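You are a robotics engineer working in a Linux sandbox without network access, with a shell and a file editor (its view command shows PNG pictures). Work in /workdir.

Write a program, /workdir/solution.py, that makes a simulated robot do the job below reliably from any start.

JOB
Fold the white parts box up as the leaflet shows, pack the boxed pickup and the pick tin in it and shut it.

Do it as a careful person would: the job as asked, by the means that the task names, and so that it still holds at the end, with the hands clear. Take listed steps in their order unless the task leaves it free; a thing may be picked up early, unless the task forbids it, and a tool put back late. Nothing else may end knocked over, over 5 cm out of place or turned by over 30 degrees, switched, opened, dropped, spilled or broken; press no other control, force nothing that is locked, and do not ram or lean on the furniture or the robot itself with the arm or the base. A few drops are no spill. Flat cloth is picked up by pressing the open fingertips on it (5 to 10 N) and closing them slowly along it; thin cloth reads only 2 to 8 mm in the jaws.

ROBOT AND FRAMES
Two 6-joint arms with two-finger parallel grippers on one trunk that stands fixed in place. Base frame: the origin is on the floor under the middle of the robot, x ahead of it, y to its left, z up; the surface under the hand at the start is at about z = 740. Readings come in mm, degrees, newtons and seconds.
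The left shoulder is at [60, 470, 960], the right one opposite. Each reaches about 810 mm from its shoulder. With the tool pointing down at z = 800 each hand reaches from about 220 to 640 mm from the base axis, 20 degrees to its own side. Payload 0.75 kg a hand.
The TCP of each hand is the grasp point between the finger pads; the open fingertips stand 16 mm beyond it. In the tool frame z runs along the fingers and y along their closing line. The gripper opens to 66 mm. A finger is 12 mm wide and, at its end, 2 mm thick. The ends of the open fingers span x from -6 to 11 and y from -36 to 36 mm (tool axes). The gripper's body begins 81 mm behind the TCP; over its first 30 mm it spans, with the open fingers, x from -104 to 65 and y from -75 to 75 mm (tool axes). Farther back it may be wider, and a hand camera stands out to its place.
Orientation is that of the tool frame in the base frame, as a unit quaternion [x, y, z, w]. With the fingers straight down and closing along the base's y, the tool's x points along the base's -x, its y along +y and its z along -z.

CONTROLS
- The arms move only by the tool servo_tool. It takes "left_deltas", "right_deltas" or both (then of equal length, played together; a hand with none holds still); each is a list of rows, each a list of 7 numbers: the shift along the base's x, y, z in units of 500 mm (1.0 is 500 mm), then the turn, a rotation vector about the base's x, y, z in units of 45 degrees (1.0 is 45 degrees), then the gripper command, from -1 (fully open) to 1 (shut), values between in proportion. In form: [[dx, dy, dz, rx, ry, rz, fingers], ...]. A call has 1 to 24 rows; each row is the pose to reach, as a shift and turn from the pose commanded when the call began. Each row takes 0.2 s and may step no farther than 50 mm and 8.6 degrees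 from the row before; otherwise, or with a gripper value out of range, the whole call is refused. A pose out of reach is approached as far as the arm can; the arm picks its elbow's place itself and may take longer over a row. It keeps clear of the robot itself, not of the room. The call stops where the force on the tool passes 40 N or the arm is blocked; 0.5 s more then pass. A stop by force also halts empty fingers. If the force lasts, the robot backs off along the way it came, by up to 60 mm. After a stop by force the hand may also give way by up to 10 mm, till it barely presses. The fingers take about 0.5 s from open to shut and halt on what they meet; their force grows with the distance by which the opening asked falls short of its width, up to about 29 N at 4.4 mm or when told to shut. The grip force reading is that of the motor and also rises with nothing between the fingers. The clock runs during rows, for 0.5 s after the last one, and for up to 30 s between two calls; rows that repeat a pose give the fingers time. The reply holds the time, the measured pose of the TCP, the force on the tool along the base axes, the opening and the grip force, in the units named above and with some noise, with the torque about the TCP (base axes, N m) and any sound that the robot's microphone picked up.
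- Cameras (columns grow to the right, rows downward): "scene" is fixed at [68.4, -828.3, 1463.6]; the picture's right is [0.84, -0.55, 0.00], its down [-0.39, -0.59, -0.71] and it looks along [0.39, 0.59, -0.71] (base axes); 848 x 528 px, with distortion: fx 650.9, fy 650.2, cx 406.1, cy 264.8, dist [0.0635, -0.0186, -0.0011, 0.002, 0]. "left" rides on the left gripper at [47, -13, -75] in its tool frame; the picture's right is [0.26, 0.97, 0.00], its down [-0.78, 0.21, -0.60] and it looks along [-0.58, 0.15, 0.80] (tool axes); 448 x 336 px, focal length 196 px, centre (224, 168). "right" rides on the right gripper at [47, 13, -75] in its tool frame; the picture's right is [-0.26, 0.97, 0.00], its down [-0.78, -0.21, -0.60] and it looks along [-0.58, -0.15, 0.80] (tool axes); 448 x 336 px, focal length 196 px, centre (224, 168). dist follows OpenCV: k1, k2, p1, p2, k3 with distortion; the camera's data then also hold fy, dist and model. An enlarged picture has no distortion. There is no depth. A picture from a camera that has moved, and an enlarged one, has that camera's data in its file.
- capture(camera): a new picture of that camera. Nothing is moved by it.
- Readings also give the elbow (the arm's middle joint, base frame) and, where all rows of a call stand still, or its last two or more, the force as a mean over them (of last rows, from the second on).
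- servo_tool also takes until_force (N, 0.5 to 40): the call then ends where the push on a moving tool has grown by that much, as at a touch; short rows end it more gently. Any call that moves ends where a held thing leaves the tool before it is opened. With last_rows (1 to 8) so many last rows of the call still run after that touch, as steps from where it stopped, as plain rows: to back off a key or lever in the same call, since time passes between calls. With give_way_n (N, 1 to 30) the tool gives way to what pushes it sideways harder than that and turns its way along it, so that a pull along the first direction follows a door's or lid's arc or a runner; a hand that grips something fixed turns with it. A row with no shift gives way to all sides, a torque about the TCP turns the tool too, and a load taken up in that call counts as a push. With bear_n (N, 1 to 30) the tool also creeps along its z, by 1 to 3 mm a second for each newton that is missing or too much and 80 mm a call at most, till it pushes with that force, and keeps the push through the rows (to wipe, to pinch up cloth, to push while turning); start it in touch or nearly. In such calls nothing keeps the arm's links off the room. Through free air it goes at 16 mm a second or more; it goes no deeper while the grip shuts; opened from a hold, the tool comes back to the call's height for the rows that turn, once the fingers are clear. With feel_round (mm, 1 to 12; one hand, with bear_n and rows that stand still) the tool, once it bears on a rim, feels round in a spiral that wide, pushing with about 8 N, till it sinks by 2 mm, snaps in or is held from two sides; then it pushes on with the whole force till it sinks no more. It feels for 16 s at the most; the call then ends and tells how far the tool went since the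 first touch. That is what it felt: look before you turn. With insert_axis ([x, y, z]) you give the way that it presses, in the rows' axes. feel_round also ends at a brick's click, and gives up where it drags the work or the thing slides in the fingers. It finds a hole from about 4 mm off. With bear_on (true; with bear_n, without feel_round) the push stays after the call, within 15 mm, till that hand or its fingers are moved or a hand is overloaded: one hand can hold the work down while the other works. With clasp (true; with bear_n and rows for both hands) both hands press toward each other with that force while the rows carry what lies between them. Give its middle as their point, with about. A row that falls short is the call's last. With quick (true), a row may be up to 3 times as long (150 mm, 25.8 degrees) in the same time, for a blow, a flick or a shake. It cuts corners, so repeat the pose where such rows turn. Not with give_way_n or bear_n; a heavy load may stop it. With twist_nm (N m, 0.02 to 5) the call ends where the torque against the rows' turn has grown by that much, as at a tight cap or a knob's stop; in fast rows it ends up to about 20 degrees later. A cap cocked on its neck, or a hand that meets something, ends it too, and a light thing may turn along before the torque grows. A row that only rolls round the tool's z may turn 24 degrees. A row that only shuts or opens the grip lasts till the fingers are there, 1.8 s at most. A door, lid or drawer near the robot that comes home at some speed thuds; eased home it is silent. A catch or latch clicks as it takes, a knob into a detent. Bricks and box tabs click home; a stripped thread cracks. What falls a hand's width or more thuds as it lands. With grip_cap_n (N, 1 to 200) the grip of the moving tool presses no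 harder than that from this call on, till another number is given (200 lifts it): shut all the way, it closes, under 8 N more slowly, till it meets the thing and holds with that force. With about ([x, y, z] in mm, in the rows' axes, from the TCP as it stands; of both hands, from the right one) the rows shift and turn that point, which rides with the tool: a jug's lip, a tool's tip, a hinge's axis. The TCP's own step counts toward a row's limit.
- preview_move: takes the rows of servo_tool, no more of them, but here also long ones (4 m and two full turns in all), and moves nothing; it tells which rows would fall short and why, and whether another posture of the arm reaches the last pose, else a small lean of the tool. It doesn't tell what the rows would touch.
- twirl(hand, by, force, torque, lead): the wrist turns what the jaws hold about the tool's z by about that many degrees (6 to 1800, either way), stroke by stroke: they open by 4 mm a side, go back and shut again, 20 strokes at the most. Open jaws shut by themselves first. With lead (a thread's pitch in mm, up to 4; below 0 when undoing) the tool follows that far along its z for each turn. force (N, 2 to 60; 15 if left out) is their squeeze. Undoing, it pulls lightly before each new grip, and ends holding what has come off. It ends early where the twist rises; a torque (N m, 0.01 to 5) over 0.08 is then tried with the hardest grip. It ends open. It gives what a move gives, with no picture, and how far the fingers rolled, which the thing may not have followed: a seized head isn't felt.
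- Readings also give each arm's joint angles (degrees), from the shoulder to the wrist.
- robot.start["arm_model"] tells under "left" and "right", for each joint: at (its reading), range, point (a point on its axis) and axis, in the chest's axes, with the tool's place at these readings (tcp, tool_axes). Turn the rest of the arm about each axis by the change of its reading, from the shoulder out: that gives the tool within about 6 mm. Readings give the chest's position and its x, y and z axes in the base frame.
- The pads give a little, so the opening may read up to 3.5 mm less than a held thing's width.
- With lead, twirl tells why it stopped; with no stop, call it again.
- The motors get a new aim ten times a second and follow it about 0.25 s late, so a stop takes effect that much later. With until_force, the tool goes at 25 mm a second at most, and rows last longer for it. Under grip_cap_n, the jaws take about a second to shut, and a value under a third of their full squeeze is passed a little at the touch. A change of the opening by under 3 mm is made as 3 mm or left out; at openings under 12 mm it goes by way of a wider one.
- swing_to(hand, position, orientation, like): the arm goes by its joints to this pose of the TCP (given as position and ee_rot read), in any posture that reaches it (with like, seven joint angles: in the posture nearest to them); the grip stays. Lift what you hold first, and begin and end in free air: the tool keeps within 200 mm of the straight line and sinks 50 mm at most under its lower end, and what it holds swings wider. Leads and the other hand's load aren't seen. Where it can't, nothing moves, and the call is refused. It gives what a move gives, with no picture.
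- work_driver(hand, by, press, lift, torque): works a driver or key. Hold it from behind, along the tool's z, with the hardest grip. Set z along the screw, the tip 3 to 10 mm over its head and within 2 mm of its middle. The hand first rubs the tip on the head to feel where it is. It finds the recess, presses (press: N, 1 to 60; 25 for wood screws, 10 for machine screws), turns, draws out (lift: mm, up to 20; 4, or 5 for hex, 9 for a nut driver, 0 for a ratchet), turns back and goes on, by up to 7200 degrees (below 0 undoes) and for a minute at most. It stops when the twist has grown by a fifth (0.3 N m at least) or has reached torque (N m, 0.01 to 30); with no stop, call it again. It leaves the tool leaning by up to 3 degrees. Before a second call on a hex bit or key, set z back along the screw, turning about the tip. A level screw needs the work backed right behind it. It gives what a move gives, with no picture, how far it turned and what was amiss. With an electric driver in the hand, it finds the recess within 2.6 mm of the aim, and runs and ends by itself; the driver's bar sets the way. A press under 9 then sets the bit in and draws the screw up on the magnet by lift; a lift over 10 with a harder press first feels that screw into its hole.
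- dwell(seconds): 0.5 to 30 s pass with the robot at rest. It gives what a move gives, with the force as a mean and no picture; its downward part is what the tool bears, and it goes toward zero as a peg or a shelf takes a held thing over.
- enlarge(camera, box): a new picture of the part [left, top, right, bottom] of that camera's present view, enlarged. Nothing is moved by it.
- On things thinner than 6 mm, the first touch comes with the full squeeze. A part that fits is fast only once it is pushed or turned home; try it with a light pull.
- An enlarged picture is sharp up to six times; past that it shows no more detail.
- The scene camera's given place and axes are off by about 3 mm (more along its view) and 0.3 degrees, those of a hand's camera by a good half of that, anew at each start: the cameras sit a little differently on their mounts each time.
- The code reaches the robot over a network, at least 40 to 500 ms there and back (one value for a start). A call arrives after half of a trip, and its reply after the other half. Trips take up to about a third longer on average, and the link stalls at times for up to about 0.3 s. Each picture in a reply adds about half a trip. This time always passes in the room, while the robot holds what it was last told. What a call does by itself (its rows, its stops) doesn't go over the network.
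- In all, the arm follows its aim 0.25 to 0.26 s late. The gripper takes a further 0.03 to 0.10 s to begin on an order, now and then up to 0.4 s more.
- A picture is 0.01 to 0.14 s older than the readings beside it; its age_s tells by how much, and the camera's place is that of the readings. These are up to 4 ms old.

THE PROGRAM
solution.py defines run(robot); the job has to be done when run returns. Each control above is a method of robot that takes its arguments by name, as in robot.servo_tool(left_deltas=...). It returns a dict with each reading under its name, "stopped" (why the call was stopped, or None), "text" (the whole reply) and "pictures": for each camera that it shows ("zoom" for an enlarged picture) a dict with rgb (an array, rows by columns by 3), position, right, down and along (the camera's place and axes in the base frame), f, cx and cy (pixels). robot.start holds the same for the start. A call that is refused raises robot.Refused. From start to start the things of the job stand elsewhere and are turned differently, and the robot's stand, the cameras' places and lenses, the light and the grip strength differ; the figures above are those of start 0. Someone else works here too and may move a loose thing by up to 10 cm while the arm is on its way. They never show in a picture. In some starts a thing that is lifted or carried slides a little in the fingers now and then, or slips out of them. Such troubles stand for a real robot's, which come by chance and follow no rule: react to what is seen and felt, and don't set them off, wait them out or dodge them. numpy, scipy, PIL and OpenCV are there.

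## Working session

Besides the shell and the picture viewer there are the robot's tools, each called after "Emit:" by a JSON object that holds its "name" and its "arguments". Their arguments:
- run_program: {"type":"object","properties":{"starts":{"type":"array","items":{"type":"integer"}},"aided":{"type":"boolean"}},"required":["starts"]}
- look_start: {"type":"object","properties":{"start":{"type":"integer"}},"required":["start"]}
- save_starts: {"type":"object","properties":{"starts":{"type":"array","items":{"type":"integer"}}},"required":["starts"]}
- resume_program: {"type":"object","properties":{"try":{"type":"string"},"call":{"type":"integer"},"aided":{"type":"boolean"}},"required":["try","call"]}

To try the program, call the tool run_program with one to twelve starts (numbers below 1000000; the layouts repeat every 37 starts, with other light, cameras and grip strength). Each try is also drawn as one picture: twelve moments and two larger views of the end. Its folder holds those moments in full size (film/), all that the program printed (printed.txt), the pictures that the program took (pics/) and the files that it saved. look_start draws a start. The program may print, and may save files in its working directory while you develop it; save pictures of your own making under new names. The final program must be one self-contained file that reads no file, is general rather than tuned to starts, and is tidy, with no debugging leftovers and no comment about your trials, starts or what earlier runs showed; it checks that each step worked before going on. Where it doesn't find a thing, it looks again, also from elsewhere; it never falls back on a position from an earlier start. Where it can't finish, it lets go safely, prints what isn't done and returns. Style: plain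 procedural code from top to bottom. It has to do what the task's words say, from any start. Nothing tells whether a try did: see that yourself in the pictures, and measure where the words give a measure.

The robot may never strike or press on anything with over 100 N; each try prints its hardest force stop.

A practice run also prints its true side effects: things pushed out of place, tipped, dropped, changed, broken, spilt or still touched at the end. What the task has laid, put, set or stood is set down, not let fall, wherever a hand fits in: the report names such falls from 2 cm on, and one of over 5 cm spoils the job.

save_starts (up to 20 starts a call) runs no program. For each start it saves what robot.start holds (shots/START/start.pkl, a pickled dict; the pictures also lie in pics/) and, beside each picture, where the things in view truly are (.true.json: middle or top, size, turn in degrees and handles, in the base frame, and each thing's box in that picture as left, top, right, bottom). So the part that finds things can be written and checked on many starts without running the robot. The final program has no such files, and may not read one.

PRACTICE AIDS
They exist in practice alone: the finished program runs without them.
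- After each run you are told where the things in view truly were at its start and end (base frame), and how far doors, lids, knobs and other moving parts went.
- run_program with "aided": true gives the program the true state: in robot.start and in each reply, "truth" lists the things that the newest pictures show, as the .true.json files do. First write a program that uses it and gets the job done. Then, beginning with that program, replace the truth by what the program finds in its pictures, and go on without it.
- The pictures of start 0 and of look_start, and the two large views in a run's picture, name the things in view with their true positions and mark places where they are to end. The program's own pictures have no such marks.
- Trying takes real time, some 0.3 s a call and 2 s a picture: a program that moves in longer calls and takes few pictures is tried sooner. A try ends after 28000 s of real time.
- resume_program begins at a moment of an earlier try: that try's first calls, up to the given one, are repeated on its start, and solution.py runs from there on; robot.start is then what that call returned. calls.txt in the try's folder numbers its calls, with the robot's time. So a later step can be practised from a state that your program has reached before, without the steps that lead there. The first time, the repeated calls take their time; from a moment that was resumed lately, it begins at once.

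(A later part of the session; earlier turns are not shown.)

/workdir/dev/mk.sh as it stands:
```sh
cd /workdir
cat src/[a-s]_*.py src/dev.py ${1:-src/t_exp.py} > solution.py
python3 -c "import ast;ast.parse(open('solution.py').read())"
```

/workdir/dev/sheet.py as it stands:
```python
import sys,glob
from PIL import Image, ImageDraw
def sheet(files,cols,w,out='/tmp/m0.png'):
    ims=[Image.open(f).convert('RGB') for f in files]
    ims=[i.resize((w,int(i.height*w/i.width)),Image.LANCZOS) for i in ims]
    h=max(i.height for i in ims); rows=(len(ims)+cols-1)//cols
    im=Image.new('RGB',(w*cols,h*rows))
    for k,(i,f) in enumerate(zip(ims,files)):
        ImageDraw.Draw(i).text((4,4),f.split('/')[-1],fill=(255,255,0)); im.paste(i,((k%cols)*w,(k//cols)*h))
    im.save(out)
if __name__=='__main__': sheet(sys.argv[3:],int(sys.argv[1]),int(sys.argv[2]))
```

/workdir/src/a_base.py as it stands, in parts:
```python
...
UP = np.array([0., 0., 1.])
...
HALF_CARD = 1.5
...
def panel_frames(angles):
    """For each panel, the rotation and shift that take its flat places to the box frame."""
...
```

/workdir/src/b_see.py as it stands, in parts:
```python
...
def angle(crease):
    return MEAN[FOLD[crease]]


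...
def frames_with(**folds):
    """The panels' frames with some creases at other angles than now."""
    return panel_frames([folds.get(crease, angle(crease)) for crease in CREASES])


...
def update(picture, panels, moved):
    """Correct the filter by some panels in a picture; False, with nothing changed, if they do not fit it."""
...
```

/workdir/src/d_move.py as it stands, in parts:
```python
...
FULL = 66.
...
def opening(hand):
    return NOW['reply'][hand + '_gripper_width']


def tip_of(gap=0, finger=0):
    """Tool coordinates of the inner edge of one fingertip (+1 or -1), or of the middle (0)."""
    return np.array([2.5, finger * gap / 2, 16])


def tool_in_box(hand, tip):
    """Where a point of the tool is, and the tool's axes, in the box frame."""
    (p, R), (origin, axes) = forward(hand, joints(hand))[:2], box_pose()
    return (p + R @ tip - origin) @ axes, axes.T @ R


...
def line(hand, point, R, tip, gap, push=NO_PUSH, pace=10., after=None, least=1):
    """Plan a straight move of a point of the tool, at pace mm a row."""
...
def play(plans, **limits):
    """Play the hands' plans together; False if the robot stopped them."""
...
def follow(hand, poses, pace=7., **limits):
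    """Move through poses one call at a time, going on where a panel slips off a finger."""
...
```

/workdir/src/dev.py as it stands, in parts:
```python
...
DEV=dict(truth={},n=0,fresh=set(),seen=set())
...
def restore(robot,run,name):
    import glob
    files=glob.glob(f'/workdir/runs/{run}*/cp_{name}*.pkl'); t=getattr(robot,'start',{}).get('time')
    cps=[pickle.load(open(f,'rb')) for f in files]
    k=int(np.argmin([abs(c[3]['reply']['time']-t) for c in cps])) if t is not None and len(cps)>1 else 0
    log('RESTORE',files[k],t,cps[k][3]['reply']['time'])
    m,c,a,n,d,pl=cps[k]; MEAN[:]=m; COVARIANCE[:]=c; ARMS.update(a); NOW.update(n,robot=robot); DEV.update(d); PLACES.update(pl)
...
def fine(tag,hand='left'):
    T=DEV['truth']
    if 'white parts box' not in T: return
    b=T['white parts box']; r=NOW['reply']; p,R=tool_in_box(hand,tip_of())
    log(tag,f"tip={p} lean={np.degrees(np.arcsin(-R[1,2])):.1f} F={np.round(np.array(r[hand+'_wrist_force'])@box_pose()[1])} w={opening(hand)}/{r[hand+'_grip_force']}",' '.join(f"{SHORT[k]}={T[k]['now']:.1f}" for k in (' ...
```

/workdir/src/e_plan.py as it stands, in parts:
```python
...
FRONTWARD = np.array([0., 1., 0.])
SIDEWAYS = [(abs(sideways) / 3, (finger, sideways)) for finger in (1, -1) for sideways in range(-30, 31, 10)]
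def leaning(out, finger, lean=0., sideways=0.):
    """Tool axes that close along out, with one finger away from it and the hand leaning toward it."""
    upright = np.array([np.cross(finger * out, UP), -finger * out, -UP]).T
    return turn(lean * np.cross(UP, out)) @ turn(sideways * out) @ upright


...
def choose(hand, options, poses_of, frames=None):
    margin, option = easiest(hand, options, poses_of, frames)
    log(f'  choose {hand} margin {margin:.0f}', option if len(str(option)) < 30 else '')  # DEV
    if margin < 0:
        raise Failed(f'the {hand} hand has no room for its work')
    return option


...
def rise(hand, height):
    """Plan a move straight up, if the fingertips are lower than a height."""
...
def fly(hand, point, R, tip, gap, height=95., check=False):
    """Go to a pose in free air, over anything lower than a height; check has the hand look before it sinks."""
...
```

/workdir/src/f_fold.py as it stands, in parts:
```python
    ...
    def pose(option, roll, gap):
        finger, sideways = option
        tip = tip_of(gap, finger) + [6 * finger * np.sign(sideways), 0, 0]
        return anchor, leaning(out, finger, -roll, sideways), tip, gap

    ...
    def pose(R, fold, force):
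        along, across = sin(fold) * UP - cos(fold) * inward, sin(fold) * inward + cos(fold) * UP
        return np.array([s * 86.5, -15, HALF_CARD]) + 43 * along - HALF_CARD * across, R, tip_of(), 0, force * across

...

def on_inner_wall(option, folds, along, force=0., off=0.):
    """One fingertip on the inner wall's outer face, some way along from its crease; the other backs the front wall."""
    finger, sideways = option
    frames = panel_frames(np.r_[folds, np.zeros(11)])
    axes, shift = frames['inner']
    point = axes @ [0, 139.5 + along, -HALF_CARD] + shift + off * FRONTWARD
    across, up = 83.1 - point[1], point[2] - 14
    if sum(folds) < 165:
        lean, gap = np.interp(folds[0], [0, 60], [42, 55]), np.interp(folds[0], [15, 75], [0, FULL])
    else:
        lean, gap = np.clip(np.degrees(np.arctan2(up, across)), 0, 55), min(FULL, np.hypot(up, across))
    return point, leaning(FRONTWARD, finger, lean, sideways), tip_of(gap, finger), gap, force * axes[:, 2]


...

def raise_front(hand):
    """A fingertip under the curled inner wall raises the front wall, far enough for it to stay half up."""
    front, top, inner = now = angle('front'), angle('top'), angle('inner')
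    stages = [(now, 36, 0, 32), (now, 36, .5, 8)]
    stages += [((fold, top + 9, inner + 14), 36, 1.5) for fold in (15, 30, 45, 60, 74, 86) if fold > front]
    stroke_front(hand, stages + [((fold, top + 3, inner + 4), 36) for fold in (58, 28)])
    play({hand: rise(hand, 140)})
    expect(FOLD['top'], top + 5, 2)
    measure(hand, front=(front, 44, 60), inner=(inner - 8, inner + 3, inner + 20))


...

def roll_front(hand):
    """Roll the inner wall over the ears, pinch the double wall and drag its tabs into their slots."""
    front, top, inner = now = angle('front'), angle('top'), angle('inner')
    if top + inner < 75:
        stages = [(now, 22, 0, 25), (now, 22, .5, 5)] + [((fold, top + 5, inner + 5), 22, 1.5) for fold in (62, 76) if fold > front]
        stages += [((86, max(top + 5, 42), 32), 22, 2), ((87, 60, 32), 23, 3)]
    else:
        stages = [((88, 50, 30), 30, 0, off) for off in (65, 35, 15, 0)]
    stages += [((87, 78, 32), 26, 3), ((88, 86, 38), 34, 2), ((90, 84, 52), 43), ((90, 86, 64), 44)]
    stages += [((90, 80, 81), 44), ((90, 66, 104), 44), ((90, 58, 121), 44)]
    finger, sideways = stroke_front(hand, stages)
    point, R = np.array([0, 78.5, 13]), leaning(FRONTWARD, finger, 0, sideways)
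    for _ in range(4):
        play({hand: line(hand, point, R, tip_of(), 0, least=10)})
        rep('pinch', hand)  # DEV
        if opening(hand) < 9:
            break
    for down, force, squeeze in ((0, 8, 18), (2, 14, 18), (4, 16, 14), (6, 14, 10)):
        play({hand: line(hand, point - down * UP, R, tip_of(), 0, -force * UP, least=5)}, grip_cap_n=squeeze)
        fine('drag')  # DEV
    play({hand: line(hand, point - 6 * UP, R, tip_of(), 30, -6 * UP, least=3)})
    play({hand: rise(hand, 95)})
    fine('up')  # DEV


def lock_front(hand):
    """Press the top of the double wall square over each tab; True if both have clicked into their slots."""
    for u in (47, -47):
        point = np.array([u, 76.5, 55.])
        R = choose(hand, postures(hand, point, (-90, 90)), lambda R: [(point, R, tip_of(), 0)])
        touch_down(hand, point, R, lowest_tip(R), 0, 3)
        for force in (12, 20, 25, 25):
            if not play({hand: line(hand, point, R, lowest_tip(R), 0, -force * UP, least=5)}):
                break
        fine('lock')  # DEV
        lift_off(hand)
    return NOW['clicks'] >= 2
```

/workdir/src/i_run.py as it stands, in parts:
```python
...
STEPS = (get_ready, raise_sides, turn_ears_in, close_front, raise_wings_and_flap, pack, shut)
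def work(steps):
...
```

```bash
cd /workdir; sed -n '/CHECKPOINT broken/,/FAILED/p' runs/052_start0/log.txt | head -48 | cut -c1-210
```

```text
CHECKPOINT broken call 483
  choose left margin 9 (-1, 10)
  look91 l82/90 T=38~3(29) I=10~3(15) box=[385.  -53.3  -2. ] off=[-4.  -1.3 -1. ] BAD
    . l #487 tip=[ -0.6 131.4  58.3] miss=[-0.6 -1.7  0.2] F=[-2  2  1] w=20.5/0.0 | 
    . l #488 tip=[ 1.7 93.2 71.6] miss=[1.7 2.  0. ] F=[-1  3  2] w=52.2/0.0 | F=68 T=32 I=20
    . l #489 tip=[ 2.  75.1 72.5] miss=[2.  1.1 0.7] F=[-1  3  3] w=65.9/0.0 | F=78 T=39 I=24
    . l #490 tip=[ 1.7 60.4 64.3] miss=[1.7 1.1 0.2] F=[-2  3  5] w=55.7/1.3 | F=87 T=49 I=30
    . l #491 tip=[ 1.6 57.5 58.6] miss=[1.6 2.1 0.5] F=[-2  2  6] w=52.5/1.7 | F=89 T=57 I=34
    . l #492 tip=[ 2.4 54.1 50.9] miss=[2.4 1.9 2.9] F=[-1  1  3] w=46.4/1.1 | F=90 T=66 I=40
    . l #493 tip=[ 4.4 49.8 39.3] miss=[4.4 3.  3. ] F=[-4  2  4] w=43.8/0.9 | Sf=88 T=80 I=42
    . l #494 tip=[ 3.6 44.9 27.9] miss=[3.6 1.3 4.7] F=[-5  6  5] w=38.4/3.2 | Sf=90 Eff=91 F=89 T=93 I=40
    . l #495 tip=[ 3.4 51.3 20.1] miss=[ 3.4 -0.1  4.5] F=[-5  4  2] w=31.4/2.4 | Efn=92 F=90 T=98 I=48
   STOP stopped in row 3 (left hand): the held thing left the tool; the commanded pose is now the measured one
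    . l #497 tip=[ 3.2 58.9 18.2] miss=[0. 0. 0.] F=[-3  4  8] w=23.0/8.1 | I=60
    . l #498 tip=[ 3.5 63.3 17.9] miss=[ 3.5 -2.7  5.8] F=[ 6 -3 13] w=21.4/24.5 | Efn=90 F=89 T=96 I=64
    . l #499 tip=[ 1.1 68.5 18.2] miss=[ 1.1 -4.9  6.1] F=[ 5 -7  3] w=20.5/27.8 | T=92 I=69
pinch l #500 tip=[ 1.  73.8 18.1] miss=[ 1.  -4.7  5.1] F=[ 4 -4  2] w=20.2/26.3 | T=91 I=71
pinch l #501 tip=[ 1.1 74.1 18.5] miss=[ 1.1 -4.4  5.5] F=[0 1 2] w=19.5/25.0 | T=89 I=74
pinch l #502 tip=[ 1.1 74.3 18.6] miss=[ 1.1 -4.2  5.6] F=[1 0 3] w=19.2/23.8 | I=76
pinch l #503 tip=[ 1.2 74.5 18.6] miss=[ 1.2 -4.   5.6] F=[0 0 2] w=18.9/22.5 | T=86 I=78
drag tip=[ 1.4 74.7 18. ] lean=0.4 F=[-2.  4. 22.] w=18.6/17.4 F=88.7 T=85.6 I=79.0 [387.0, -51.0, 741.0] 0
drag tip=[ 1.4 75.  17.6] lean=0.3 F=[-2.  3. 28.] w=18.6/16.7 F=88.7 T=85.1 I=79.7 [387.0, -51.0, 741.0] 0
drag tip=[ 1.7 74.8 15.7] lean=0.2 F=[-4.  3. 27.] w=19.2/15.5 F=88.7 T=84.7 I=80.3 [387.0, -52.0, 741.0] 0
drag tip=[ 0.9 73.9  6.6] lean=0.1 F=[ 3. -4. 19.] w=21.4/10.7 F=88.7 T=84.2 I=81.1 [387.0, -51.0, 741.0] 0
up tip=[-3.6 78.8 88.4] lean=-1.2 F=[ 1. -1. -2.] w=28.2/0.1 F=51.6 T=55.4 I=46.8 [385.0, -41.0, 742.0] 0
  look92 s210/262 l8/41 s234/298 l62/171 F=50~5(52) T=51~4(55) I=118~5(47) Sf=85~1(90) Eff=95~1(89) Efn=96~1(90) box=[382.2 -41.   -0.2] off=[-2.8  0.  -0.2] BAD
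FAILED the tabs do not click home
CHECKPOINT broken call 523
  choose left margin 12 (-1, 10)
  look95 NOFIT l45/144 I=117~5(47) Sf=86~1(90) Eff=95~1(89) Efn=96~1(90) Ebn=94~1(86) box=[381.6 -40.7   0.1] off=[2.6 0.3 0.1]
  look96 s218/278 I=117~5(47) Sf=86~1(90) Eff=95~1(89) Efn=96~1(90) Ebn=94~1(86) box=[376.2 -41.1  -0.4] off=[-2.8 -0.1 -0.4] BAD
    . l #528 tip=[-1.9 83.1 64.6] miss=[-1.9 -1.1 -0.1] F=[-3  2  2] w=51.8/0.0 | Ebn=86 F=51 T=55 I=47 box=379,-41,0 t0
    . l #529 tip=[-0.4 62.7 64.5] miss=[-0.4 -1.4 -0.3] F=[-3  1  2] w=55.0/0.1 | F=59 T=59
    . l #530 tip=[ 2.6 53.1 62.6] miss=[ 2.6  3.9 -2.1] F=[-2  6  2] w=61.4/1.2 | F=61 I=49
    . l #531 tip=[ 2.8 54.8 48.1] miss=[2.8 2.6 0.2] F=[-1  4  7] w=51.2/26.3 | Sf=90 F=59 T=44 I=77
    . l #532 tip=[ 3.  51.2 38.3] miss=[3.  4.4 1.9] F=[-3  5  9] w=46.1/26.9 | Eff=88 F=59 T=37 I=84
    . l #533 tip=[ 2.9 47.3 25.5] miss=[2.9 3.7 2.3] F=[-1  6  7] w=43.8/17.6 | Sf=92 Eff=117 Efn=93 F=69 T=29 I=90
    . l #534 tip=[ 2.5 52.8 18.3] miss=[2.5 1.5 2.7] F=[-2  6  2] w=41.9/23.7 | Eff=120 F=74 T=12 I=104
    . l #535 tip=[ 1.9 57.4 16.4] miss=[ 1.9 -1.6  3.9] F=[-1  3  1] w=41.9/24.1 | 
    . l #536 tip=[ 0.3 62.  16.7] miss=[ 0.3 -4.1  4.5] F=[ 8 -8  0] w=41.9/23.5 | 
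    . l #537 tip=[-1.4 66.8 16.4] miss=[-1.4 -6.6  4.3] F=[  7 -10   0] w=41.9/23.0 | box=377,-41,1 t0
pinch l #538 tip=[-1.9 72.4 17.1] miss=[-1.9 -6.1  4.1] F=[ 8 -9 -1] w=41.9/23.0 | Eff=116 F=73
pinch l #539 tip=[-2.  72.7 17.4] miss=[-2.  -5.8  4.4] F=[ 6 -7  1] w=41.9/23.2 | 
pinch l #540 tip=[-2.  72.9 17.6] miss=[-2.  -5.6  4.6] F=[ 6 -7  0] w=41.6/22.7 | Eff=115 F=72
pinch l #541 tip=[-1.9 73.2 17.7] miss=[-1.9 -5.3  4.7] F=[ 5 -6  0] w=41.6/28.3 | I=106
drag tip=[-2.  75.2 14.7] lean=0.8 F=[-2.  1. 12.] w=42.2/18.8 F=70.8 T=14.5 I=103.6 [376.0, -40.0, 741.0] 0
drag tip=[-1.9 76.3 13.3] lean=0.2 F=[-0.  1. 19.] w=42.2/18.3 F=69.5 T=16.5 I=102.3 [376.0, -40.0, 741.0] 0
drag tip=[-1.8 78.   8.9] lean=0.0 F=[-4.  5. 19.] w=41.9/13.5 F=67.4 T=20.3 I=99.6 [376.0, -40.0, 741.0] 0
```

```bash
cd /workdir; sed -n '/CHECKPOINT pack/,$p' runs/052_start6/log.txt | head -42 | cut -c1-200; echo; sed -n '/CHECKPOINT pack/,$p' runs/052_start8/log.txt | head -50 | cut -c1-200
```

```text
CHECKPOINT pack call 670
STEP shut 0
  slide [393.5   4.5   0.1] [392. -55.   0.] {'right': 25}
  look127 r96/123 T=89~1(94) box=[392.8   3.1   0.2] off=[-0.2 -5.9 -0.8] BAD
  look128 s424/487  box=[396.7 -40.1  -0. ] off=[ 0.7 -5.1 -1. ]
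  choose left margin 24 
  look129 l145/183 T=89~1(94) I=91~1(85) box=[397.7 -40.6  -0.4] off=[ 1.7 -5.6 -1.4] BAD
    . l #688 tip=[ 2.7 78.8 54.4] miss=[ 2.7  1.3 -0.1] F=[ 4 -3 17] w=0.0/6.9 | box=397,-34,1 t0
  choose right margin 11 (1, 10)
  look130 r165/181 T=89~1(95) I=91~1(84) box=[395.8 -39.3   0. ] off=[-1.2 -5.3 -1. ] BAD
    . r #692 tip=[  -0.6 -297.1   14.9] miss=[-0.6 -2.1 -1. ] F=[-2 -1  2] w=36.0/0.0 | 
    . r #693 tip=[   1.1 -294.7   15.8] miss=[ 1.1  0.4 -0. ] F=[-2  0  3] w=2.0/32.8 | 
  look131 s218/269 r55/65 s409/477 r125/144 T=89~1(95) I=91~1(84) B=21~1(22) L=2~1(1) P=58~1(59) box=[397.  -39.4   0.4] off=[ 1.  -5.4 -0.6] BAD
CHECKPOINT raised call 701
  choose right margin 25 (1, -10)
    . r #704 tip=[   0.2 -268.6   75.7] miss=[ 0.2 -1.2  1. ] F=[ 4 -1 -3] w=0.0/19.5 | B=23
    . r #705 tip=[  -2.5 -205.5  140.3] miss=[-2.5  0.9  2.6] F=[ 0 -1 -3] w=0.0/19.2 | B=46 L=6
    . r #706 tip=[  -0.7 -150.9  152.8] miss=[-0.7  1.4  2.2] F=[-4 -3  2] w=10.0/0.0 | B=61 L=8
    . r #707 tip=[  -1.5 -105.1  139.9] miss=[-1.5  2.6  1.4] F=[-4 -3  1] w=41.8/0.2 | B=76
    . r #708 tip=[ -2.5 -74.2 113.5] miss=[-2.5  2.6  0.7] F=[-2 -4  3] w=66.0/0.0 | B=91
    . r #709 tip=[  0.9 -56.5  94.3] miss=[0.9 2.  0.6] F=[-4 -4  4] w=66.0/0.0 | L=34
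    . r #710 tip=[  0.7 -50.8  86.9] miss=[0.7 2.7 1.8] F=[-1 -2  3] w=63.2/1.0 | L=46
    . r #711 tip=[  0.6 -47.4  77.5] miss=[ 0.6  0.3 -1.1] F=[-3 -4  5] w=61.0/1.3 | L=58
  choose left margin 15 (-1, 0)
  look132 NOFIT s22/148 l0/70 T=89~1(78) I=91~1(101) B=90~2(56) L=52~3(34) P=58~1(59) Ebf=95~0(87) Ebn=95~1(88) box=[397.  -39.4   0.4] off=[   5.  -110.4   -1.6]
  look133 NOFIT s44/174 T=89~2(74) I=91~2(105) B=90~2(48) L=52~3(28) P=58~1(59) Ebf=95~1(87) Ebn=95~1(87) box=[366. 423.   6.] off=[  80. -118.    6.]
  look134 NOFIT s31/176 L=52~3(28) P=58~1(59) box=[366. 423.   8.] off=[  80. -118.    8.]
  look135 NOFIT s42/173 L=52~3(28) P=58~1(59) box=[363. 420.   4.] off=[  77. -121.    4.]
  look136 NOFIT s33/123 L=52~3(28) P=58~1(59) box=[321. 381. -10.] off=[  35. -160.  -10.]
  look137 NOFIT r51/191 T=89~2(74) I=91~2(105) B=90~2(48) L=52~3(28) P=58~1(59) Ebf=95~1(87) Ebn=95~1(87) box=[ 753. -345.  -18.] off=[ 468. -886.  -18.]
  look138 NOFIT r54/192 L=52~3(28) P=58~1(59) box=[ 753. -345.  -20.] off=[ 468. -886.  -20.]
  look139 r59/118 r136/247 L=56~2(28) P=53~3(59) box=[ 725.  -312.6  -87.2] off=[ 440.  -853.6  -87.2]
  look140 NOFIT s40/164 T=89~2(74) B=91~2(48) L=56~2(28) Ebf=95~1(87) Ebn=95~1(87) box=[ 725.  -312.6  -87.2] off=[ 440.  -853.6  -88.2]
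FAILED the left hand cannot reach its work
STEP shut 1
  look141 NOFIT s72/216 T=89~2(74) B=91~2(48) L=56~2(28) Ebf=95~1(87) Ebn=95~1(87) box=[ 725.  -312.6  -87.2] off=[ 440.  -853.6  -88.2]
  look142 NOFIT s37/256 T=89~2(74) B=91~2(48) L=56~2(28) Ebf=95~1(87) Ebn=95~1(87) box=[411. 429. 106.] off=[ 126. -112.  105.]
  look143 NOFIT s43/257  box=[414. 429. 104.] off=[ 129. -112.  103.]
  look144 NOFIT s35/258  box=[420. 423. 110.] off=[ 135. -118.  109.]
  look145 NOFIT s36/256  box=[414. 426. 112.] off=[ 129. -115.  111.]
  look146 NOFIT r150/369 T=89~2(74) B=91~2(48) L=56~2(28) Ebf=95~2(87) Ebn=95~2(87) box=[ 429.  513. -180.] off=[ 144.  -28. -181.]
  look147 NOFIT r77/292  box=[330. 396. -88.] off=[  45. -145.  -89.]

CHECKPOINT pack call 759
STEP shut 0
  slide [393.1   5.    0.7] [392. -55.   0.] {'right': 25}
  look143 r124/153 T=89~1(94) I=91~1(85) box=[392.6   4.3   0.7] off=[2.6 3.3 0.7] BAD
  look144 s402/455  box=[396.9 -40.5   0.5] off=[2.9 3.5 0.5]
  choose left margin 24 
  look145 l141/197 T=89~1(94) I=91~1(85) box=[397.6 -40.6   0.5] off=[3.6 3.4 0.5] BAD
    . l #777 tip=[-1.6 78.1 52.4] miss=[-1.6  0.6 -2.1] F=[ 1 -1 18] w=0.0/6.2 | box=394,-42,0 t0
  choose right margin 7 (1, 10)
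  look146 r156/174 T=89~1(94) I=91~1(85) box=[397.  -37.3   0.5] off=[3.  4.7 0.5] BAD
    . r #781 tip=[  -2.6 -294.3   14.1] miss=[-2.6  1.7 -0.5] F=[-5 -3  7] w=36.0/0.0 | 
    . r #782 tip=[  -2.6 -294.6   12.9] miss=[-2.6  1.4 -1.7] F=[-1  0  2] w=2.0/33.3 | 
  look147 s181/230 r90/98 s360/419 r169/183 T=89~1(94) I=91~1(85) B=15~1(15) L=15~1(14) P=49~1(50) box=[396.5 -37.9   0.6] off=[3.5 4.1 0.6] BAD
CHECKPOINT raised call 789
  choose right margin 25 (1, -10)
    . r #792 tip=[  -1.4 -261.8   82.6] miss=[-1.4  0.5 -0.8] F=[ 4 -1 -2] w=0.0/10.0 | B=15 L=14 P=50
    . r #793 tip=[  -2.6 -206.8  138. ] miss=[-2.6 -0.4  0.3] F=[-2  0 -3] w=0.0/10.5 | B=32 L=23
    . r #794 tip=[  -4.1 -152.9  151.5] miss=[-4.1 -0.7  1. ] F=[-4 -3  2] w=11.3/0.1 | B=45 L=31
    . r #795 tip=[  -2.3 -106.9  138.3] miss=[-2.3  0.8 -0.2] F=[-3 -3  2] w=41.5/0.1 | B=59 L=35
    . r #796 tip=[ -2.6 -75.2 113. ] miss=[-2.6  1.6  0.2] F=[-3 -3  3] w=65.8/0.2 | B=77
    . r #797 tip=[ -4.  -56.7  94.4] miss=[-4.   1.8  0.7] F=[-4 -3  4] w=66.1/0.0 | B=91
    . r #798 tip=[ -3.3 -51.5  85.5] miss=[-3.3  2.   0.4] F=[-3 -2  5] w=63.2/1.0 | L=47
    . r #799 tip=[ -2.7 -49.1  77. ] miss=[-2.7 -1.5 -1.7] F=[-4 -4  5] w=60.9/2.4 | L=58
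  choose left margin 10 (-1, 0)
  look148 s64/75 l9/48 s193/205 l9/49 T=89~1(95) I=91~1(85) L=58~1(57) P=47~1(45) box=[397.  -36.6   0.6] off=[3.  3.4 0.6] BAD
    . l #804 tip=[ -0.5  84.7 150.1] miss=[-0.5  1.  -0.6] F=[-3  3  1] w=33.9/0.0 | P=45 box=394,-40,0 t0
    . l #805 tip=[  0.4  74.2 115.2] miss=[ 0.4  1.3 -2.4] F=[-3  4  2] w=33.9/0.0 | P=72
    . l #806 tip=[  0.3  66.3 109.3] miss=[ 0.3  0.2 -1.1] F=[-3  5  3] w=34.2/0.6 | L=60 P=92
    . l #807 tip=[  3.5  58.5 105.7] miss=[ 3.5  1.3 -0.3] F=[-3  6  3] w=31.3/0.9 | P=110
    . l #808 tip=[  0.6  59.7 100.8] miss=[ 0.6 -0.8  1.1] F=[2 0 3] w=31.3/0.5 | 
    . l #809 tip=[ 0.9 64.6 82. ] miss=[ 0.9 -0.8  0.6] F=[1 2 3] w=29.0/1.9 | B=87 L=72 P=108
    . l #810 tip=[ 1.  65.7 70.2] miss=[ 1.  -1.9  0.4] F=[-1  2  2] w=26.7/2.5 | Ebf=89 Ebn=89 L=79
   STOP stopped in row 2 (left hand): the held thing left the tool; the commanded pose is now the measured one
    . l #812 tip=[-0.5 66.7 61.2] miss=[0. 0. 0.] F=[ 5 -3 -1] w=21.2/5.2 | L=84 P=112
    . l #813 tip=[-3.2 57.2 68.4] miss=[-3.2  4.3 -5.9] F=[-2  2  1] w=32.8/0.1 | L=87 P=91 box=391,-40,1 t0
    . l #814 tip=[-1.8 56.9 68.3] miss=[-1.8  4.  -6. ] F=[-2  2 -1] w=66.1/0.0 | 
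    . l #815 tip=[-1.7 58.6 56.2] miss=[-1.7  4.6 -8.7] F=[ 1 -1  2] w=66.1/0.0 | L=92 P=88
    . l #816 tip=[-2.7 59.7 48.4] miss=[-2.7  5.3 -7. ] F=[-2  2  9] w=66.1/0.0 | L=95 P=85
  look149 s133/151 s287/311 L=97~0(95) Ebf=94~1(90) Ebn=94~1(90) box=[394.7 -36.8   1.4] off=[3.7 3.2 0.4]
CHECKPOINT shut call 823
```

```bash
cd /workdir; ls runs/052_start2 | grep -v '^[pis][0-9]' ; sed -n '/CHECKPOINT raise_wings/,$p' runs/052_start2/log.txt | head -40 | cut -c1-230; grep -h -A6 'left the tool' runs/05[0-2]*/log.txt | grep -B1 -A5 'carry:' | head -30 | cut -c1-200
```

```text
calls.txt
cp_broken_491.pkl
cp_broken_513.pkl
cp_close_front_563.pkl
cp_curled_461.pkl
cp_curled_513.pkl
cp_get_ready_38.pkl
cp_pack_755.pkl
cp_raise_sides_295.pkl
cp_raise_wings_and_flap_706.pkl
cp_turn_ears_in_408.pkl
film
film.png
log.txt
pics
printed.txt
solution.py
CHECKPOINT raise_wings_and_flap call 706
STEP pack 0
  see pickup s [(array([599.7, 166.9, 171.1]), 0.7)] || [593. 163. 750. 171.   0.]
  slide [400.8 -22.9  -2. ] [392.  10.   0.] {'right': 25}
  look130 r101/108 T=89~1(93) I=91~1(86) box=[399.5 -24.2  -1.9] off=[2.5 1.8 0.1]
  look131 s429/477  box=[390.9   4.9  -1.3] off=[ 3.9  2.9 -0.3]
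  carry pickup (np.float64(8.709834577089566), 12, array([599.7, 166.9, 171.1, 740. ]), array([354.7,  -2.3,  88.7, 743. ]))
  see pickup l [(array([596.4, 165.9, 170.9]), 0.3)] || [593. 163. 750. 171.   0.]
  see pickup l [(array([596.7, 166. ,  -9. ]), 0.2)] || [593. 163. 750. 171.   0.]
took pickup l #724 tip=[202.8 164.4  14.4] miss=[ 0.6 -1.2  1.1] F=[-8  5  1] w=44.4/19.1 | Sn=91 P=60 box=387,2,-1 t0
set l #729 tip=[-33.2 -16.3  32.5] miss=[ 2.8 -8.3 17.1] F=[-6  7 24] w=44.4/19.8 | box=364,-39,1 t0
  see pickup l [] || [352. -16. 753.  92.   0.]
  see pickup l [] || [352. -16. 753.  92.   0.]
  see pickup l [(array([360.9, -10.2,  89.2]), 1.5)] || [352. -16. 753.  92.   0.]
  see tin s [(array([331.2, 241.9,  -2.9]), 0.4)] || [326. 235. 749.  27.   0.]
  carry tin (26.0, 0, array([331.2, 241.9, 300. , 740. ]), array([431.5,  30.1, 178.7, 743. ]))
  see tin l [(array([328.4, 238.9,   2.4]), 0.3)] || [326. 235. 749.  27.   0.]
  see tin l [(array([328.9, 238.8,  -2.9]), 0.4)] || [326. 235. 749.  27.   0.]
took tin l #747 tip=[-69.2 233.5  11.2] miss=[-2.   1.1 -1.3] F=[ 0  0 -1] w=48.5/19.1 | 
   STOP stopped in row 6 (left hand): the held thing left the tool; the commanded pose is now the measured one
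  carry: the left hand was stopped on its way
  see tin s [(array([432.1,  27.7,   3.6]), 2.1)] || [ 422.   18.  767. -153.   84.]
CHECKPOINT pack call 755
STEP shut 0
  slide [390.9   4.9  -1.3] [392. -55.   0.] {'right': 25}
  look141 NOFIT r20/145 I=91~1(87) box=[390.9   4.9  -1.3] off=[26.9 43.9 -2.3]
  look142 NOFIT s59/333 I=91~1(87) box=[390.9   4.9  -1.3] off=[26.9 43.9 -2.3]
FAILED the box is not where it was
STEP shut 1
  look143 NOFIT s194/474  box=[390.9   4.9  -1.3] off=[26.9 43.9 -2.3]
  look144 NOFIT s156/442  box=[303. -33.  -2.] off=[-61.   6.  -3.]
  look145 NOFIT s160/441  box=[300. -36.   0.] off=[-64.   3.  -1.]
  look146 NOFIT s86/429  box=[312. -72.  86.] off=[-52. -33.  85.]
  look147 NOFIT s161/442  box=[306. -33.  -4.] off=[-58.   6.  -5.]
  look148 NOFIT r53/320  box=[ 501. -228.  -88.] off=[ 137. -189.  -89.]
  look149 NOFIT r45/299  box=[ 501. -222.  -86.] off=[ 137. -183.  -87.]
  look150 r106/218  box=[364.3   3.    1.3] off=[ 0.3 42.   0.3]
  look151 NOFIT s118/371  box=[364.3   3.    1.3] off=[ 0.3 42.   0.3]
  slide [364.3   3.    1.3] [392. -55.   0.] {'right': 25}
  look152 NOFIT r47/147 I=91~2(87) box=[364.3   3.    1.3] off=[ 0.3 42.   0.3]
   STOP stopped in row 6 (left hand): the held thing left the tool; the commanded pose is now the measured one
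  carry: the left hand was stopped on its way
  see tin s [(array([432.1,  27.7,   3.6]), 2.1)] || [ 422.   18.  767. -153.   84.]
CHECKPOINT pack call 755
STEP shut 0
  slide [390.9   4.9  -1.3] [392. -55.   0.] {'right': 25}
  look141 NOFIT r20/145 I=91~1(87) box=[390.9   4.9  -1.3] off=[26.9 43.9 -2.3]
```

```bash
cd /workdir; cp -r src bak/src_0100; python3 - <<'E'
import re
p='src/f_fold.py'; s=open(p).read()
a=s.index('def on_inner_wall'); b=s.index('def raise_front')
s=s[:a]+'''def on_inner_wall(option, folds, along, force=0., off=0., low=14.):
    """One fingertip on the inner wall's outer face, some way along from its crease; the other backs the front wall, low down."""
    finger, sideways = option
    frames = panel_frames(np.r_[folds, np.zeros(11)])
    axes, shift = frames['inner']
    point = axes @ [0, 139.5 + along, -HALF_CARD] + shift + off * FRONTWARD
    across, up = 83.1 - point[1], point[2] - low
    if sum(folds) < 165:
        lean, gap = np.interp(folds[0], [0, 60], [42, 55]), np.interp(folds[0], [15, 75], [0, FULL])
    else:
        lean, gap = np.clip(np.degrees(np.arctan2(up, across)), 0, 55), min(FULL, np.hypot(up, across))
    return point, leaning(FRONTWARD, finger, lean, sideways), tip_of(gap, finger), gap, force * axes[:, 2]


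def on_front_wall(option, fold, force=0.):
    """The lower fingertip on the front wall's outer face, with the upper one well over the inner wall."""
    finger, sideways = option
    axes, shift = frames_with(front=fold)['front']
    point = axes @ [0, 81.6 + 36, -HALF_CARD] + shift
    return point, leaning(FRONTWARD, finger, 55, sideways), tip_of(FULL, -finger), FULL, force * axes[:, 2]


def stroke_front(hand, stages, folds=()):
    """Push the front wall through some folds, if any, then the inner wall through some stages."""
    def poses(option):
        return [on_front_wall(option, *fold) for fold in folds] + [on_inner_wall(option, *stage) for stage in stages]

    option = choose(hand, SIDEWAYS, lambda option: [pose[:4] for pose in poses(option)[::3]], frames_with(front=90, top=90, inner=90))
    fly(hand, *poses(option)[0][:4], check=True)
    follow(hand, poses(option)[1:], grip_cap_n=200)
    return option


'''+s[b:]
a=s.index('def roll_front'); b=s.index('def lock_front')
s=s[:a]+'''def pinch_front(hand, finger, sideways):
    """Close the double wall. The hand rocks as it squeezes, to lift the tabs, which would else wedge on the floor."""
    height = tool_in_box(hand, tip_of(opening(hand), finger))[0][2]

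    def rock(lean, gap):
        point = np.array([0, 83.1 - max(gap, min(opening(hand), gap + 12), 8) / 2, height])
        play({hand: line(hand, point, leaning(FRONTWARD, finger, lean, sideways), tip_of(), gap, least=4)})
        fine(f'pinch {lean}')  # DEV

    for lean, gap in ((-2, 28), (2, 20), (6, 12), (6, 0), (0, 0)):
        rock(lean, gap)
    for _ in range(4):
        if opening(hand) > 9.5:
            for lean in (-6, 0, 7, 0):
                rock(lean, 0)
    return height


def roll_front(hand):
    """Roll the inner wall over the ears, pinch the double wall and drag its tabs into their slots."""
    front, top, inner = now = angle('front'), angle('top'), angle('inner')
    if top + inner < 75:
        folds, stages = [], [(now, 22, 0, 25), (now, 22, .5, 5)]
        stages += [((fold, top + 5, inner + 5), 22, 1.5) for fold in (62, 76) if fold > front]
        stages += [((86, max(top + 5, 42), 32), 22, 2), ((87, 60, 32), 23, 3), ((87, 78, 32), 26, 3), ((88, 86, 38), 34, 2)]
    else:
        folds = [(min(front, 50) - 16, 0), (55, 1), (72, 2), (90, 3.5)]
        stages = [((90, 50, 38), 32, 0, 0, 32), ((90, 64, 48), 36, .5, 0, 28), ((90, 74, 50), 40, 1, 0, 20)]
    finger, sideways = stroke_front(hand, stages + [((90, 84, 52), 43), ((90, 86, 64), 43)], folds)
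    point, R = np.array([0, 78.5, pinch_front(hand, finger, sideways)]), leaning(FRONTWARD, finger, 0, sideways)
    if opening(hand) < 11:
        for down, force, squeeze in ((0, 8, 18), (2, 14, 18), (4, 16, 14), (6, 14, 10)):
            play({hand: line(hand, point - down * UP, R, tip_of(), 0, -force * UP, least=5)}, grip_cap_n=squeeze)
            fine('drag')  # DEV
        play({hand: line(hand, point - 6 * UP, R, tip_of(), 30, -6 * UP, least=3)})
    else:
        play({hand: line(hand, point, R, tip_of(), 56, least=5)})
    play({hand: rise(hand, 95)})
    fine('up')  # DEV


'''+s[b:]
open(p,'w').write(s)
E
cat > src/t_exp.py <<'E'
def run(robot):
    restore(robot,'052_','broken'); DEV.update(most=1,fails=0)
    work(STEPS[3:4])
E
sh dev/mk.sh
```

```text
(no output)
```

Emit:
{"name": "resume_program", "arguments": {"try": "runs/052_start12", "call": 459, "aided": true}}

```text
start 12: the program ran to its end; ended at 988 s after 50 calls; force stops 0; side effects: none; picture: runs/053_start12/film.png
truly, at the start (base frame, mm): white parts box middle [425.0, -79.0, 741.0], turned -175.0 degrees; boxed pickup middle [501.0, 188.0, 750.0], turned -14.0 degrees; white parts box inside top [425.0, -81.0, 743.0], turned -175.0 degrees; pick tin middle [392.0, 169.0, 749.0], turned -171.0 degrees; white parts box right side middle [313.0, -88.0, 741.0], turned to -0.0 degrees (shut 90.0, open 0.0); white parts box right back ear middle [321.0, -194.0, 741.0], turned to 0.0 degrees (shut 90.0, open 0.0); white parts box back wall middle [433.0, -186.0, 741.0], turned to -0.0 degrees (shut 90.0, open 0.0); white parts box right front ear middle [304.0, 20.0, 741.0], turned to -0.0 degrees (shut 90.0, open 0.0); white parts box front wall middle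 [416.0, 28.0, 741.0], turned to -0.0 degrees (shut 90.0, open 0.0); white parts box right lid wing middle [340.0, -299.0, 741.0], turned to 0.0 degrees (shut 90.0, open 0.0); white parts box inner wall middle [412.0, 85.0, 741.0], turned to -0.0 degrees (shut 90.0, open 0.0); white parts box wall top middle [414.0, 57.0, 741.0], turned to -0.0 degrees (shut 90.0, open 0.0); white parts box lid middle [441.0, -287.0, 741.0], turned to 0.0 degrees (shut 90.0, open 0.0); white parts box left side middle [536.0, -70.0, 741.0], turned to 0.0 degrees (shut 90.0, open 0.0); white parts box left back ear middle [545.0, -176.0, 741.0], turned to 0.0 degrees (shut 90.0, open 0.0); green power lead middle [390.0, 421.0, 743.0]
truly, at the end (base frame, mm): white parts box middle [389.0, -32.0, 741.0], turned 178.0 degrees; boxed pickup middle [508.0, 237.0, 750.0], turned 0.0 degrees; white parts box inside top [389.0, -34.0, 743.0], turned 178.0 degrees; pick tin middle [386.0, 239.0, 749.0], turned -132.0 degrees; bush nut middle [341.0, -555.0, 753.0], turned -90.0 degrees; green power lead middle [390.0, 421.0, 743.0]; bush nut middle [341.0, -597.0, 753.0], turned -90.0 degrees; white parts box lid flap middle [380.0, -339.0, 742.0], turned to 0.2 degrees (shut 90.0, open 0.0); bush nut middle [341.0, -639.0, 753.0], turned -90.0 degrees; red jack plug middle [473.0, 527.0, 747.0], turned -90.0 degrees; green power plug middle [483.0, 452.0, 745.0], turned -90.0 degrees; peg board middle [324.0, -660.0, 749.0], turned -90.0 degrees; green power plug middle [483.0, 388.0, 745.0], turned -90.0 degrees; white parts box right lid wing middle [281.0, -242.0, 742.0], turned to 0.2 degrees (shut 90.0, open 0.0); white parts box lid middle [383.0, -241.0, 742.0], turned to -0.1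 degrees (shut 90.0, open 0.0); white parts box left lid wing middle [484.0, -248.0, 742.0], turned to 0.1 degrees (shut 90.0, open 0.0)
truly, parts that move: white parts box right side turns from 90 (shut) to 0 (open) degrees: -0 at the start, -0 to 156.3 on the way, 90.3 at the end; white parts box right back ear turns from 90 (shut) to 0 (open) degrees: 0 at the start, -54.7 to 172 on the way, 90.5 at the end; white parts box back wall turns from 90 (shut) to 0 (open) degrees: -0 at the start, -0.2 to 0.2 on the way, 0.1 at the end; white parts box right front ear turns from 90 (shut) to 0 (open) degrees: -0 at the start, -54.4 to 172 on the way, 89.6 at the end; white parts box front wall turns from 90 (shut) to 0 (open) degrees: -0 at the start, -0.2 to 90.5 on the way, 89.5 at the end; white parts box right lid wing turns from 90 (shut) to 0 (open) degrees: 0 at the start, 0 to 0.3 on the way, 0.2 at the end; white parts box inner wall turns from 90 (shut) to 0 (open) degrees: -0 at the start, -0.1 to 108.8 on the way, 84.6 at the end; white parts box wall top turns from 90 (shut) to 0 (open) degrees: -0 at the start, -0 to 98 on the way, 94.6 at the end
```

```bash
cd /workdir; cut -c1-190 runs/053_start12/log.txt
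```

```text
RESTORE /workdir/runs/052_start12/cp_broken_459.pkl 892.4 892.1
STEP close_front 0
CHECKPOINT curled call 459
CHECKPOINT broken call 459
  choose left margin 13 (-1, 10)
  look93 l51/80 F=36~1(40) T=52~3(34) I=0~3(15) Sn=84~0(90) box=[391.8 -35.8  -2.2] off=[ 2.8 -3.8 -0.2] BAD
    . l #464 tip=[ -1.5 130.3  60.7] miss=[-1.5 -0.2  0.7] F=[-3  2  2] w=22.8/0.1 | 
    . l #465 tip=[-0.3 92.4 71.5] miss=[-0.3  1.6 -0.1] F=[-3  3  2] w=51.7/0.1 | F=67 T=40 I=20
    . l #466 tip=[-0.6 74.3 71. ] miss=[-0.6  0.6 -0.7] F=[-3  3  4] w=66.0/0.1 | F=76 T=48 I=24
    . l #467 tip=[-0.5 58.2 58.8] miss=[-0.5  0.5 -1.1] F=[-3  3  5] w=53.0/1.4 | F=87 T=63 I=30
    . l #468 tip=[-0.8 57.  55.5] miss=[-0.8  1.5 -2.6] F=[-2  1  6] w=53.0/1.4 | F=88 T=68
    . l #469 tip=[ 0.  54.4 47.5] miss=[ 0.   2.2 -0.5] F=[0 1 1] w=46.2/1.4 | F=90 T=80 I=35
    . l #470 tip=[ 1.  49.7 36.5] miss=[1.  2.9 0.1] F=[-3  2  4] w=43.5/1.1 | Sf=90 Eff=92 T=93
    . l #471 tip=[ 0.4 43.6 26.2] miss=[ 0.4 -0.1  3. ] F=[-4  5  4] w=40.5/1.7 | Eff=90 Efn=93 T=97 I=37
    . l #472 tip=[ 1.1 51.2 19.1] miss=[ 1.1 -0.6  2.7] F=[-5  4  4] w=30.9/2.2 | I=50
pinch -2 tip=[ 0.7 68.9 18.1] lean=-1.5 F=[-4.  7. -0.] w=27.2/3.0 F=90.5 T=97.9 I=56.7 [389.0, -32.0, 741.0] 0
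pinch 2 tip=[ 0.7 71.2 18.8] lean=2.0 F=[ 6. -5. -4.] w=22.1/10.9 F=88.8 T=95.9 I=63.9 [389.0, -33.0, 741.0] 0
pinch 6 tip=[ 0.8 74.7 20.1] lean=6.0 F=[ 4. -3. -3.] w=15.0/18.0 F=88.9 T=76.4 I=93.2 [389.0, -33.0, 741.0] 0
pinch 6 tip=[ 0.5 75.5 20.2] lean=6.6 F=[ 9. -8. -4.] w=12.9/30.0 F=89.2 T=72.7 I=99.8 [389.0, -33.0, 741.0] 0
pinch 0 tip=[ 0.5 77.8 20.7] lean=0.2 F=[-4.  7.  4.] w=8.2/25.9 F=90.0 T=71.3 I=108.8 [389.0, -33.0, 741.0] 0
drag tip=[ 0.5 77.9 20.7] lean=0.5 F=[-1.  1. 13.] w=8.5/18.3 F=89.9 T=72.0 I=108.1 [389.0, -33.0, 741.0] 0
drag tip=[ 0.7 77.9 20. ] lean=0.3 F=[ 1. -1. 21.] w=8.5/18.8 F=89.7 T=78.2 I=102.2 [389.0, -33.0, 741.0] 0
   >> heard: click, click
drag tip=[ 0.8 77.8 19.8] lean=0.1 F=[-6.  5. 23.] w=8.8/15.3 F=90.0 T=80.3 I=100.1 [389.0, -33.0, 741.0] 0
drag tip=[ 0.3 77.7 14. ] lean=-0.0 F=[-0. -0. 16.] w=8.8/9.7 F=89.6 T=81.5 I=98.9 [389.0, -33.0, 741.0] 0
up tip=[-3.8 77.8 94.9] lean=0.1 F=[ 1.  0. -2.] w=29.9/0.2 F=89.5 T=81.3 I=97.8 [389.0, -33.0, 741.0] 0
  choose left margin 25 
  look94 l85/124  box=[391.9 -36.3  -2.1] off=[ 2.9 -3.3 -0.1]
lock tip=[47.9 71.2 56.8] lean=8.8 F=[ 4. -5. 25.] w=0.0/0.0 F=89.4 T=94.2 I=84.9 [389.0, -32.0, 741.0] 0
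  choose left margin 25 
  look95 l100/123 T=81~3(95) I=99~3(85) box=[392.  -35.4  -1.8] off=[ 3.  -3.4  0.2] BAD
lock tip=[-46.3  74.5  55.8] lean=0.5 F=[ 1. -2. 29.] w=0.0/0.0 F=89.5 T=94.6 I=84.5 [389.0, -32.0, 741.0] 0
CHECKPOINT close_front call 509
```

```bash
cd /workdir; cat dev/item_view.py; cat dev/replay.py; cat dev/evalv.py; ls runs/*/i*.pkl | wc -l; grep -c 'see .* \[\] ' runs/05[0-2]*/log.txt
```

```text
# usage: item_view.py RUN n1,n2,...  : replays item looks, draws mask + truth
import sys,os,glob,time
exec(open('/workdir/solution.py').read())
def log(*a): print(*a)
d=glob.glob(f'/workdir/runs/{sys.argv[1]}*')[0]; DEV['offline']=True
files=sorted(glob.glob(d+'/i*.pkl')); ims=[]
for k in sys.argv[2].split(','):
    pic,m,item,mount,T=pickle.load(open(files[int(k)],'rb')); MEAN[:]=m; NOW['mount']=mount; DEV['truth']=T
    behind_robot=lambda p: np.zeros(p['grey'].shape,np.uint8)
    pic=prepare(pic,pic['camera']); see_item(pic,item); mask=coloured(pic,ITEMS[item][0])
    im=np.array(pic['rgb']); t=item_truth(item); c=project(pic,t[None,:3])[0]
    cv2.drawContours(im,cv2.findContours(mask,cv2.RETR_EXTERNAL,cv2.CHAIN_APPROX_NONE)[0],-1,(255,255,0),1)
    if pic['camera']=='scene':
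        x,y=np.clip(c.astype(int)-[84,63],0,[848-168,528-126]); im=cv2.resize(im[y:y+126,x:x+168],(448,336),interpolation=cv2.INTER_NEAREST)
    ims.append(im)
while len(ims)%3: ims.append(ims[0]*0)
Image.fromarray(np.vstack([np.hstack(ims[i:i+3]) for i in range(0,len(ims),3)])).save(sys.argv[3] if len(sys.argv)>3 else '/tmp/m0.png')
# usage: replay.py RUN first last [draw]
import sys,os,glob,time
src=open('/workdir/solution.py').read(); exec(src)
def log(*a): print(*a)
run_dir=glob.glob(f'/workdir/runs/{sys.argv[1]}*')[0]
nums=[int(a) for a in sys.argv[2].split(',')] if ',' in sys.argv[2] else range(int(sys.argv[2]),int(sys.argv[3])+1)
ims=[]
for n in nums:
    f=f'{run_dir}/p{n:03d}.pkl'
    if not os.path.exists(f): continue
    pics,moved,unsure,m,c,mount,T,seen,js=pickle.load(open(f,'rb'))
    MEAN[:]=m; COVARIANCE[:]=c; NOW['mount']=mount; DEV.update(truth=T,seen=set(seen),offline=True,n=n,ims=[])
    joints=lambda h: js[h][:6]; opening=lambda h: js[h][6] if len(js[h])>6 else 66.
    pics=[prepare(p,p['camera']) for p in pics]
    t=time.time(); look(pics,moved,unsure)
    if 'draw' in sys.argv: ims+=[overlay(*e) for e in DEV['ims'][-len(pics):]]
for i,im in enumerate(ims): Image.fromarray(im).save(f'/tmp/o{i}.png')
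if ims: os.system(f"cd /workdir; python3 dev/sheet.py {min(2,len(ims))} {800 if len(ims)>1 else 1000} "+' '.join(f'/tmp/o{i}.png' for i in range(len(ims))))
# usage: evalv.py solution_file step runs...   -> summary of saved looks replayed offline
import sys,os,glob,time
from multiprocessing import Pool
exec(open(sys.argv[1]).read())
cv2.setNumThreads(1)
def log(*a): pass
def load(f):
    pics,moved,unsure,m,c,mount,T,seen,js=pickle.load(open(f,'rb'))[:9]
    MEAN[:]=m; COVARIANCE[:]=c; NOW['mount']=mount; DEV.update(truth=T,seen=set(seen),offline=True,n=0,ims=[])
    g=globals(); g['joints']=lambda h: js[h][:6]; g['opening']=lambda h: js[h][6] if len(js[h])>6 else 66.
    return [prepare(p,p['camera']) for p in pics],moved,unsure,T,seen
def one(f):
    pics,moved,unsure,T,seen=load(f); before=MEAN.copy(); t=time.time()
    ok=look(pics,moved,unsure)
    errs={k:angle(k)-T[k]['now'] for k in unsure if k in seen}
    fr=[(s[0],)+tuple(map(int,s[1:].split('/'))) for s in DEV['fits']]
    return f.split('/')[-2][:3]+f.split('/')[-2][9:].rjust(3,'_')+f[-8:-4],ok,errs,fr,(MEAN[:3]-true_place()) if 'white parts box' in seen else None,time.time()-t,{k:doubt(k) for k in unsure}
if __name__=='__main__':
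    files=[f for r in sys.argv[3:] for d in sorted(glob.glob(f'/workdir/runs/{r}*')) for f in sorted(glob.glob(d+'/p*.pkl'))]
    step=int(sys.argv[2]); files=[f for i,f in enumerate(files) if pickle.load(open(f,'rb'))[2] or (step and i%step==0)]
    with Pool(2) as P: res=P.map(one,files,4)
    print(len(res),'looks; NOFIT:',' '.join(n+':'+','.join(f'{c}{a}/{b}' for c,a,b in fr) for n,ok,_,fr,*_ in res if not ok))
    for cam in 'slr':
        v=np.array([a/max(b,1) for *_,fr,_,_,_ in res for c,a,b in fr if c==cam and b>20]); print(cam,len(v),'frac pct 5/25/50',np.round(100*np.percentile(v,[5,25,50])))
    E={}
    for n,ok,errs,*_ in res:
        for k,e in errs.items(): E.setdefault(SHORT[k][0],[]).append(e)
    print(' '.join(f'{k}:n{len(v)} med{np.median(v):.1f} mad{np.median(np.abs(v)):.1f} >3:{(np.abs(v)>3).sum()}' for k,v in E.items()))
    print('BAD',' '.join(f'{n}:{SHORT[k]}{e:+.0f}~{d[k]:.0f}' for n,ok,errs,_,_,_,d in res for k,e in errs.items() if abs(e)>4))
    print('time',np.mean([r[5] for r in res]))
405
runs/050_start0/log.txt:0
runs/050_start1/log.txt:0
runs/050_start12/log.txt:0
runs/050_start17/log.txt:0
runs/050_start3/log.txt:0
runs/050_start6/log.txt:0
runs/050_start8/log.txt:0
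runs/050_start9/log.txt:0
runs/051_start9/log.txt:0
runs/052_start0/log.txt:0
runs/052_start10/log.txt:1
runs/052_start12/log.txt:0
runs/052_start14/log.txt:12
runs/052_start2/log.txt:2
runs/052_start6/log.txt:0
runs/052_start8/log.txt:0
runs/052_start9/log.txt:74
```

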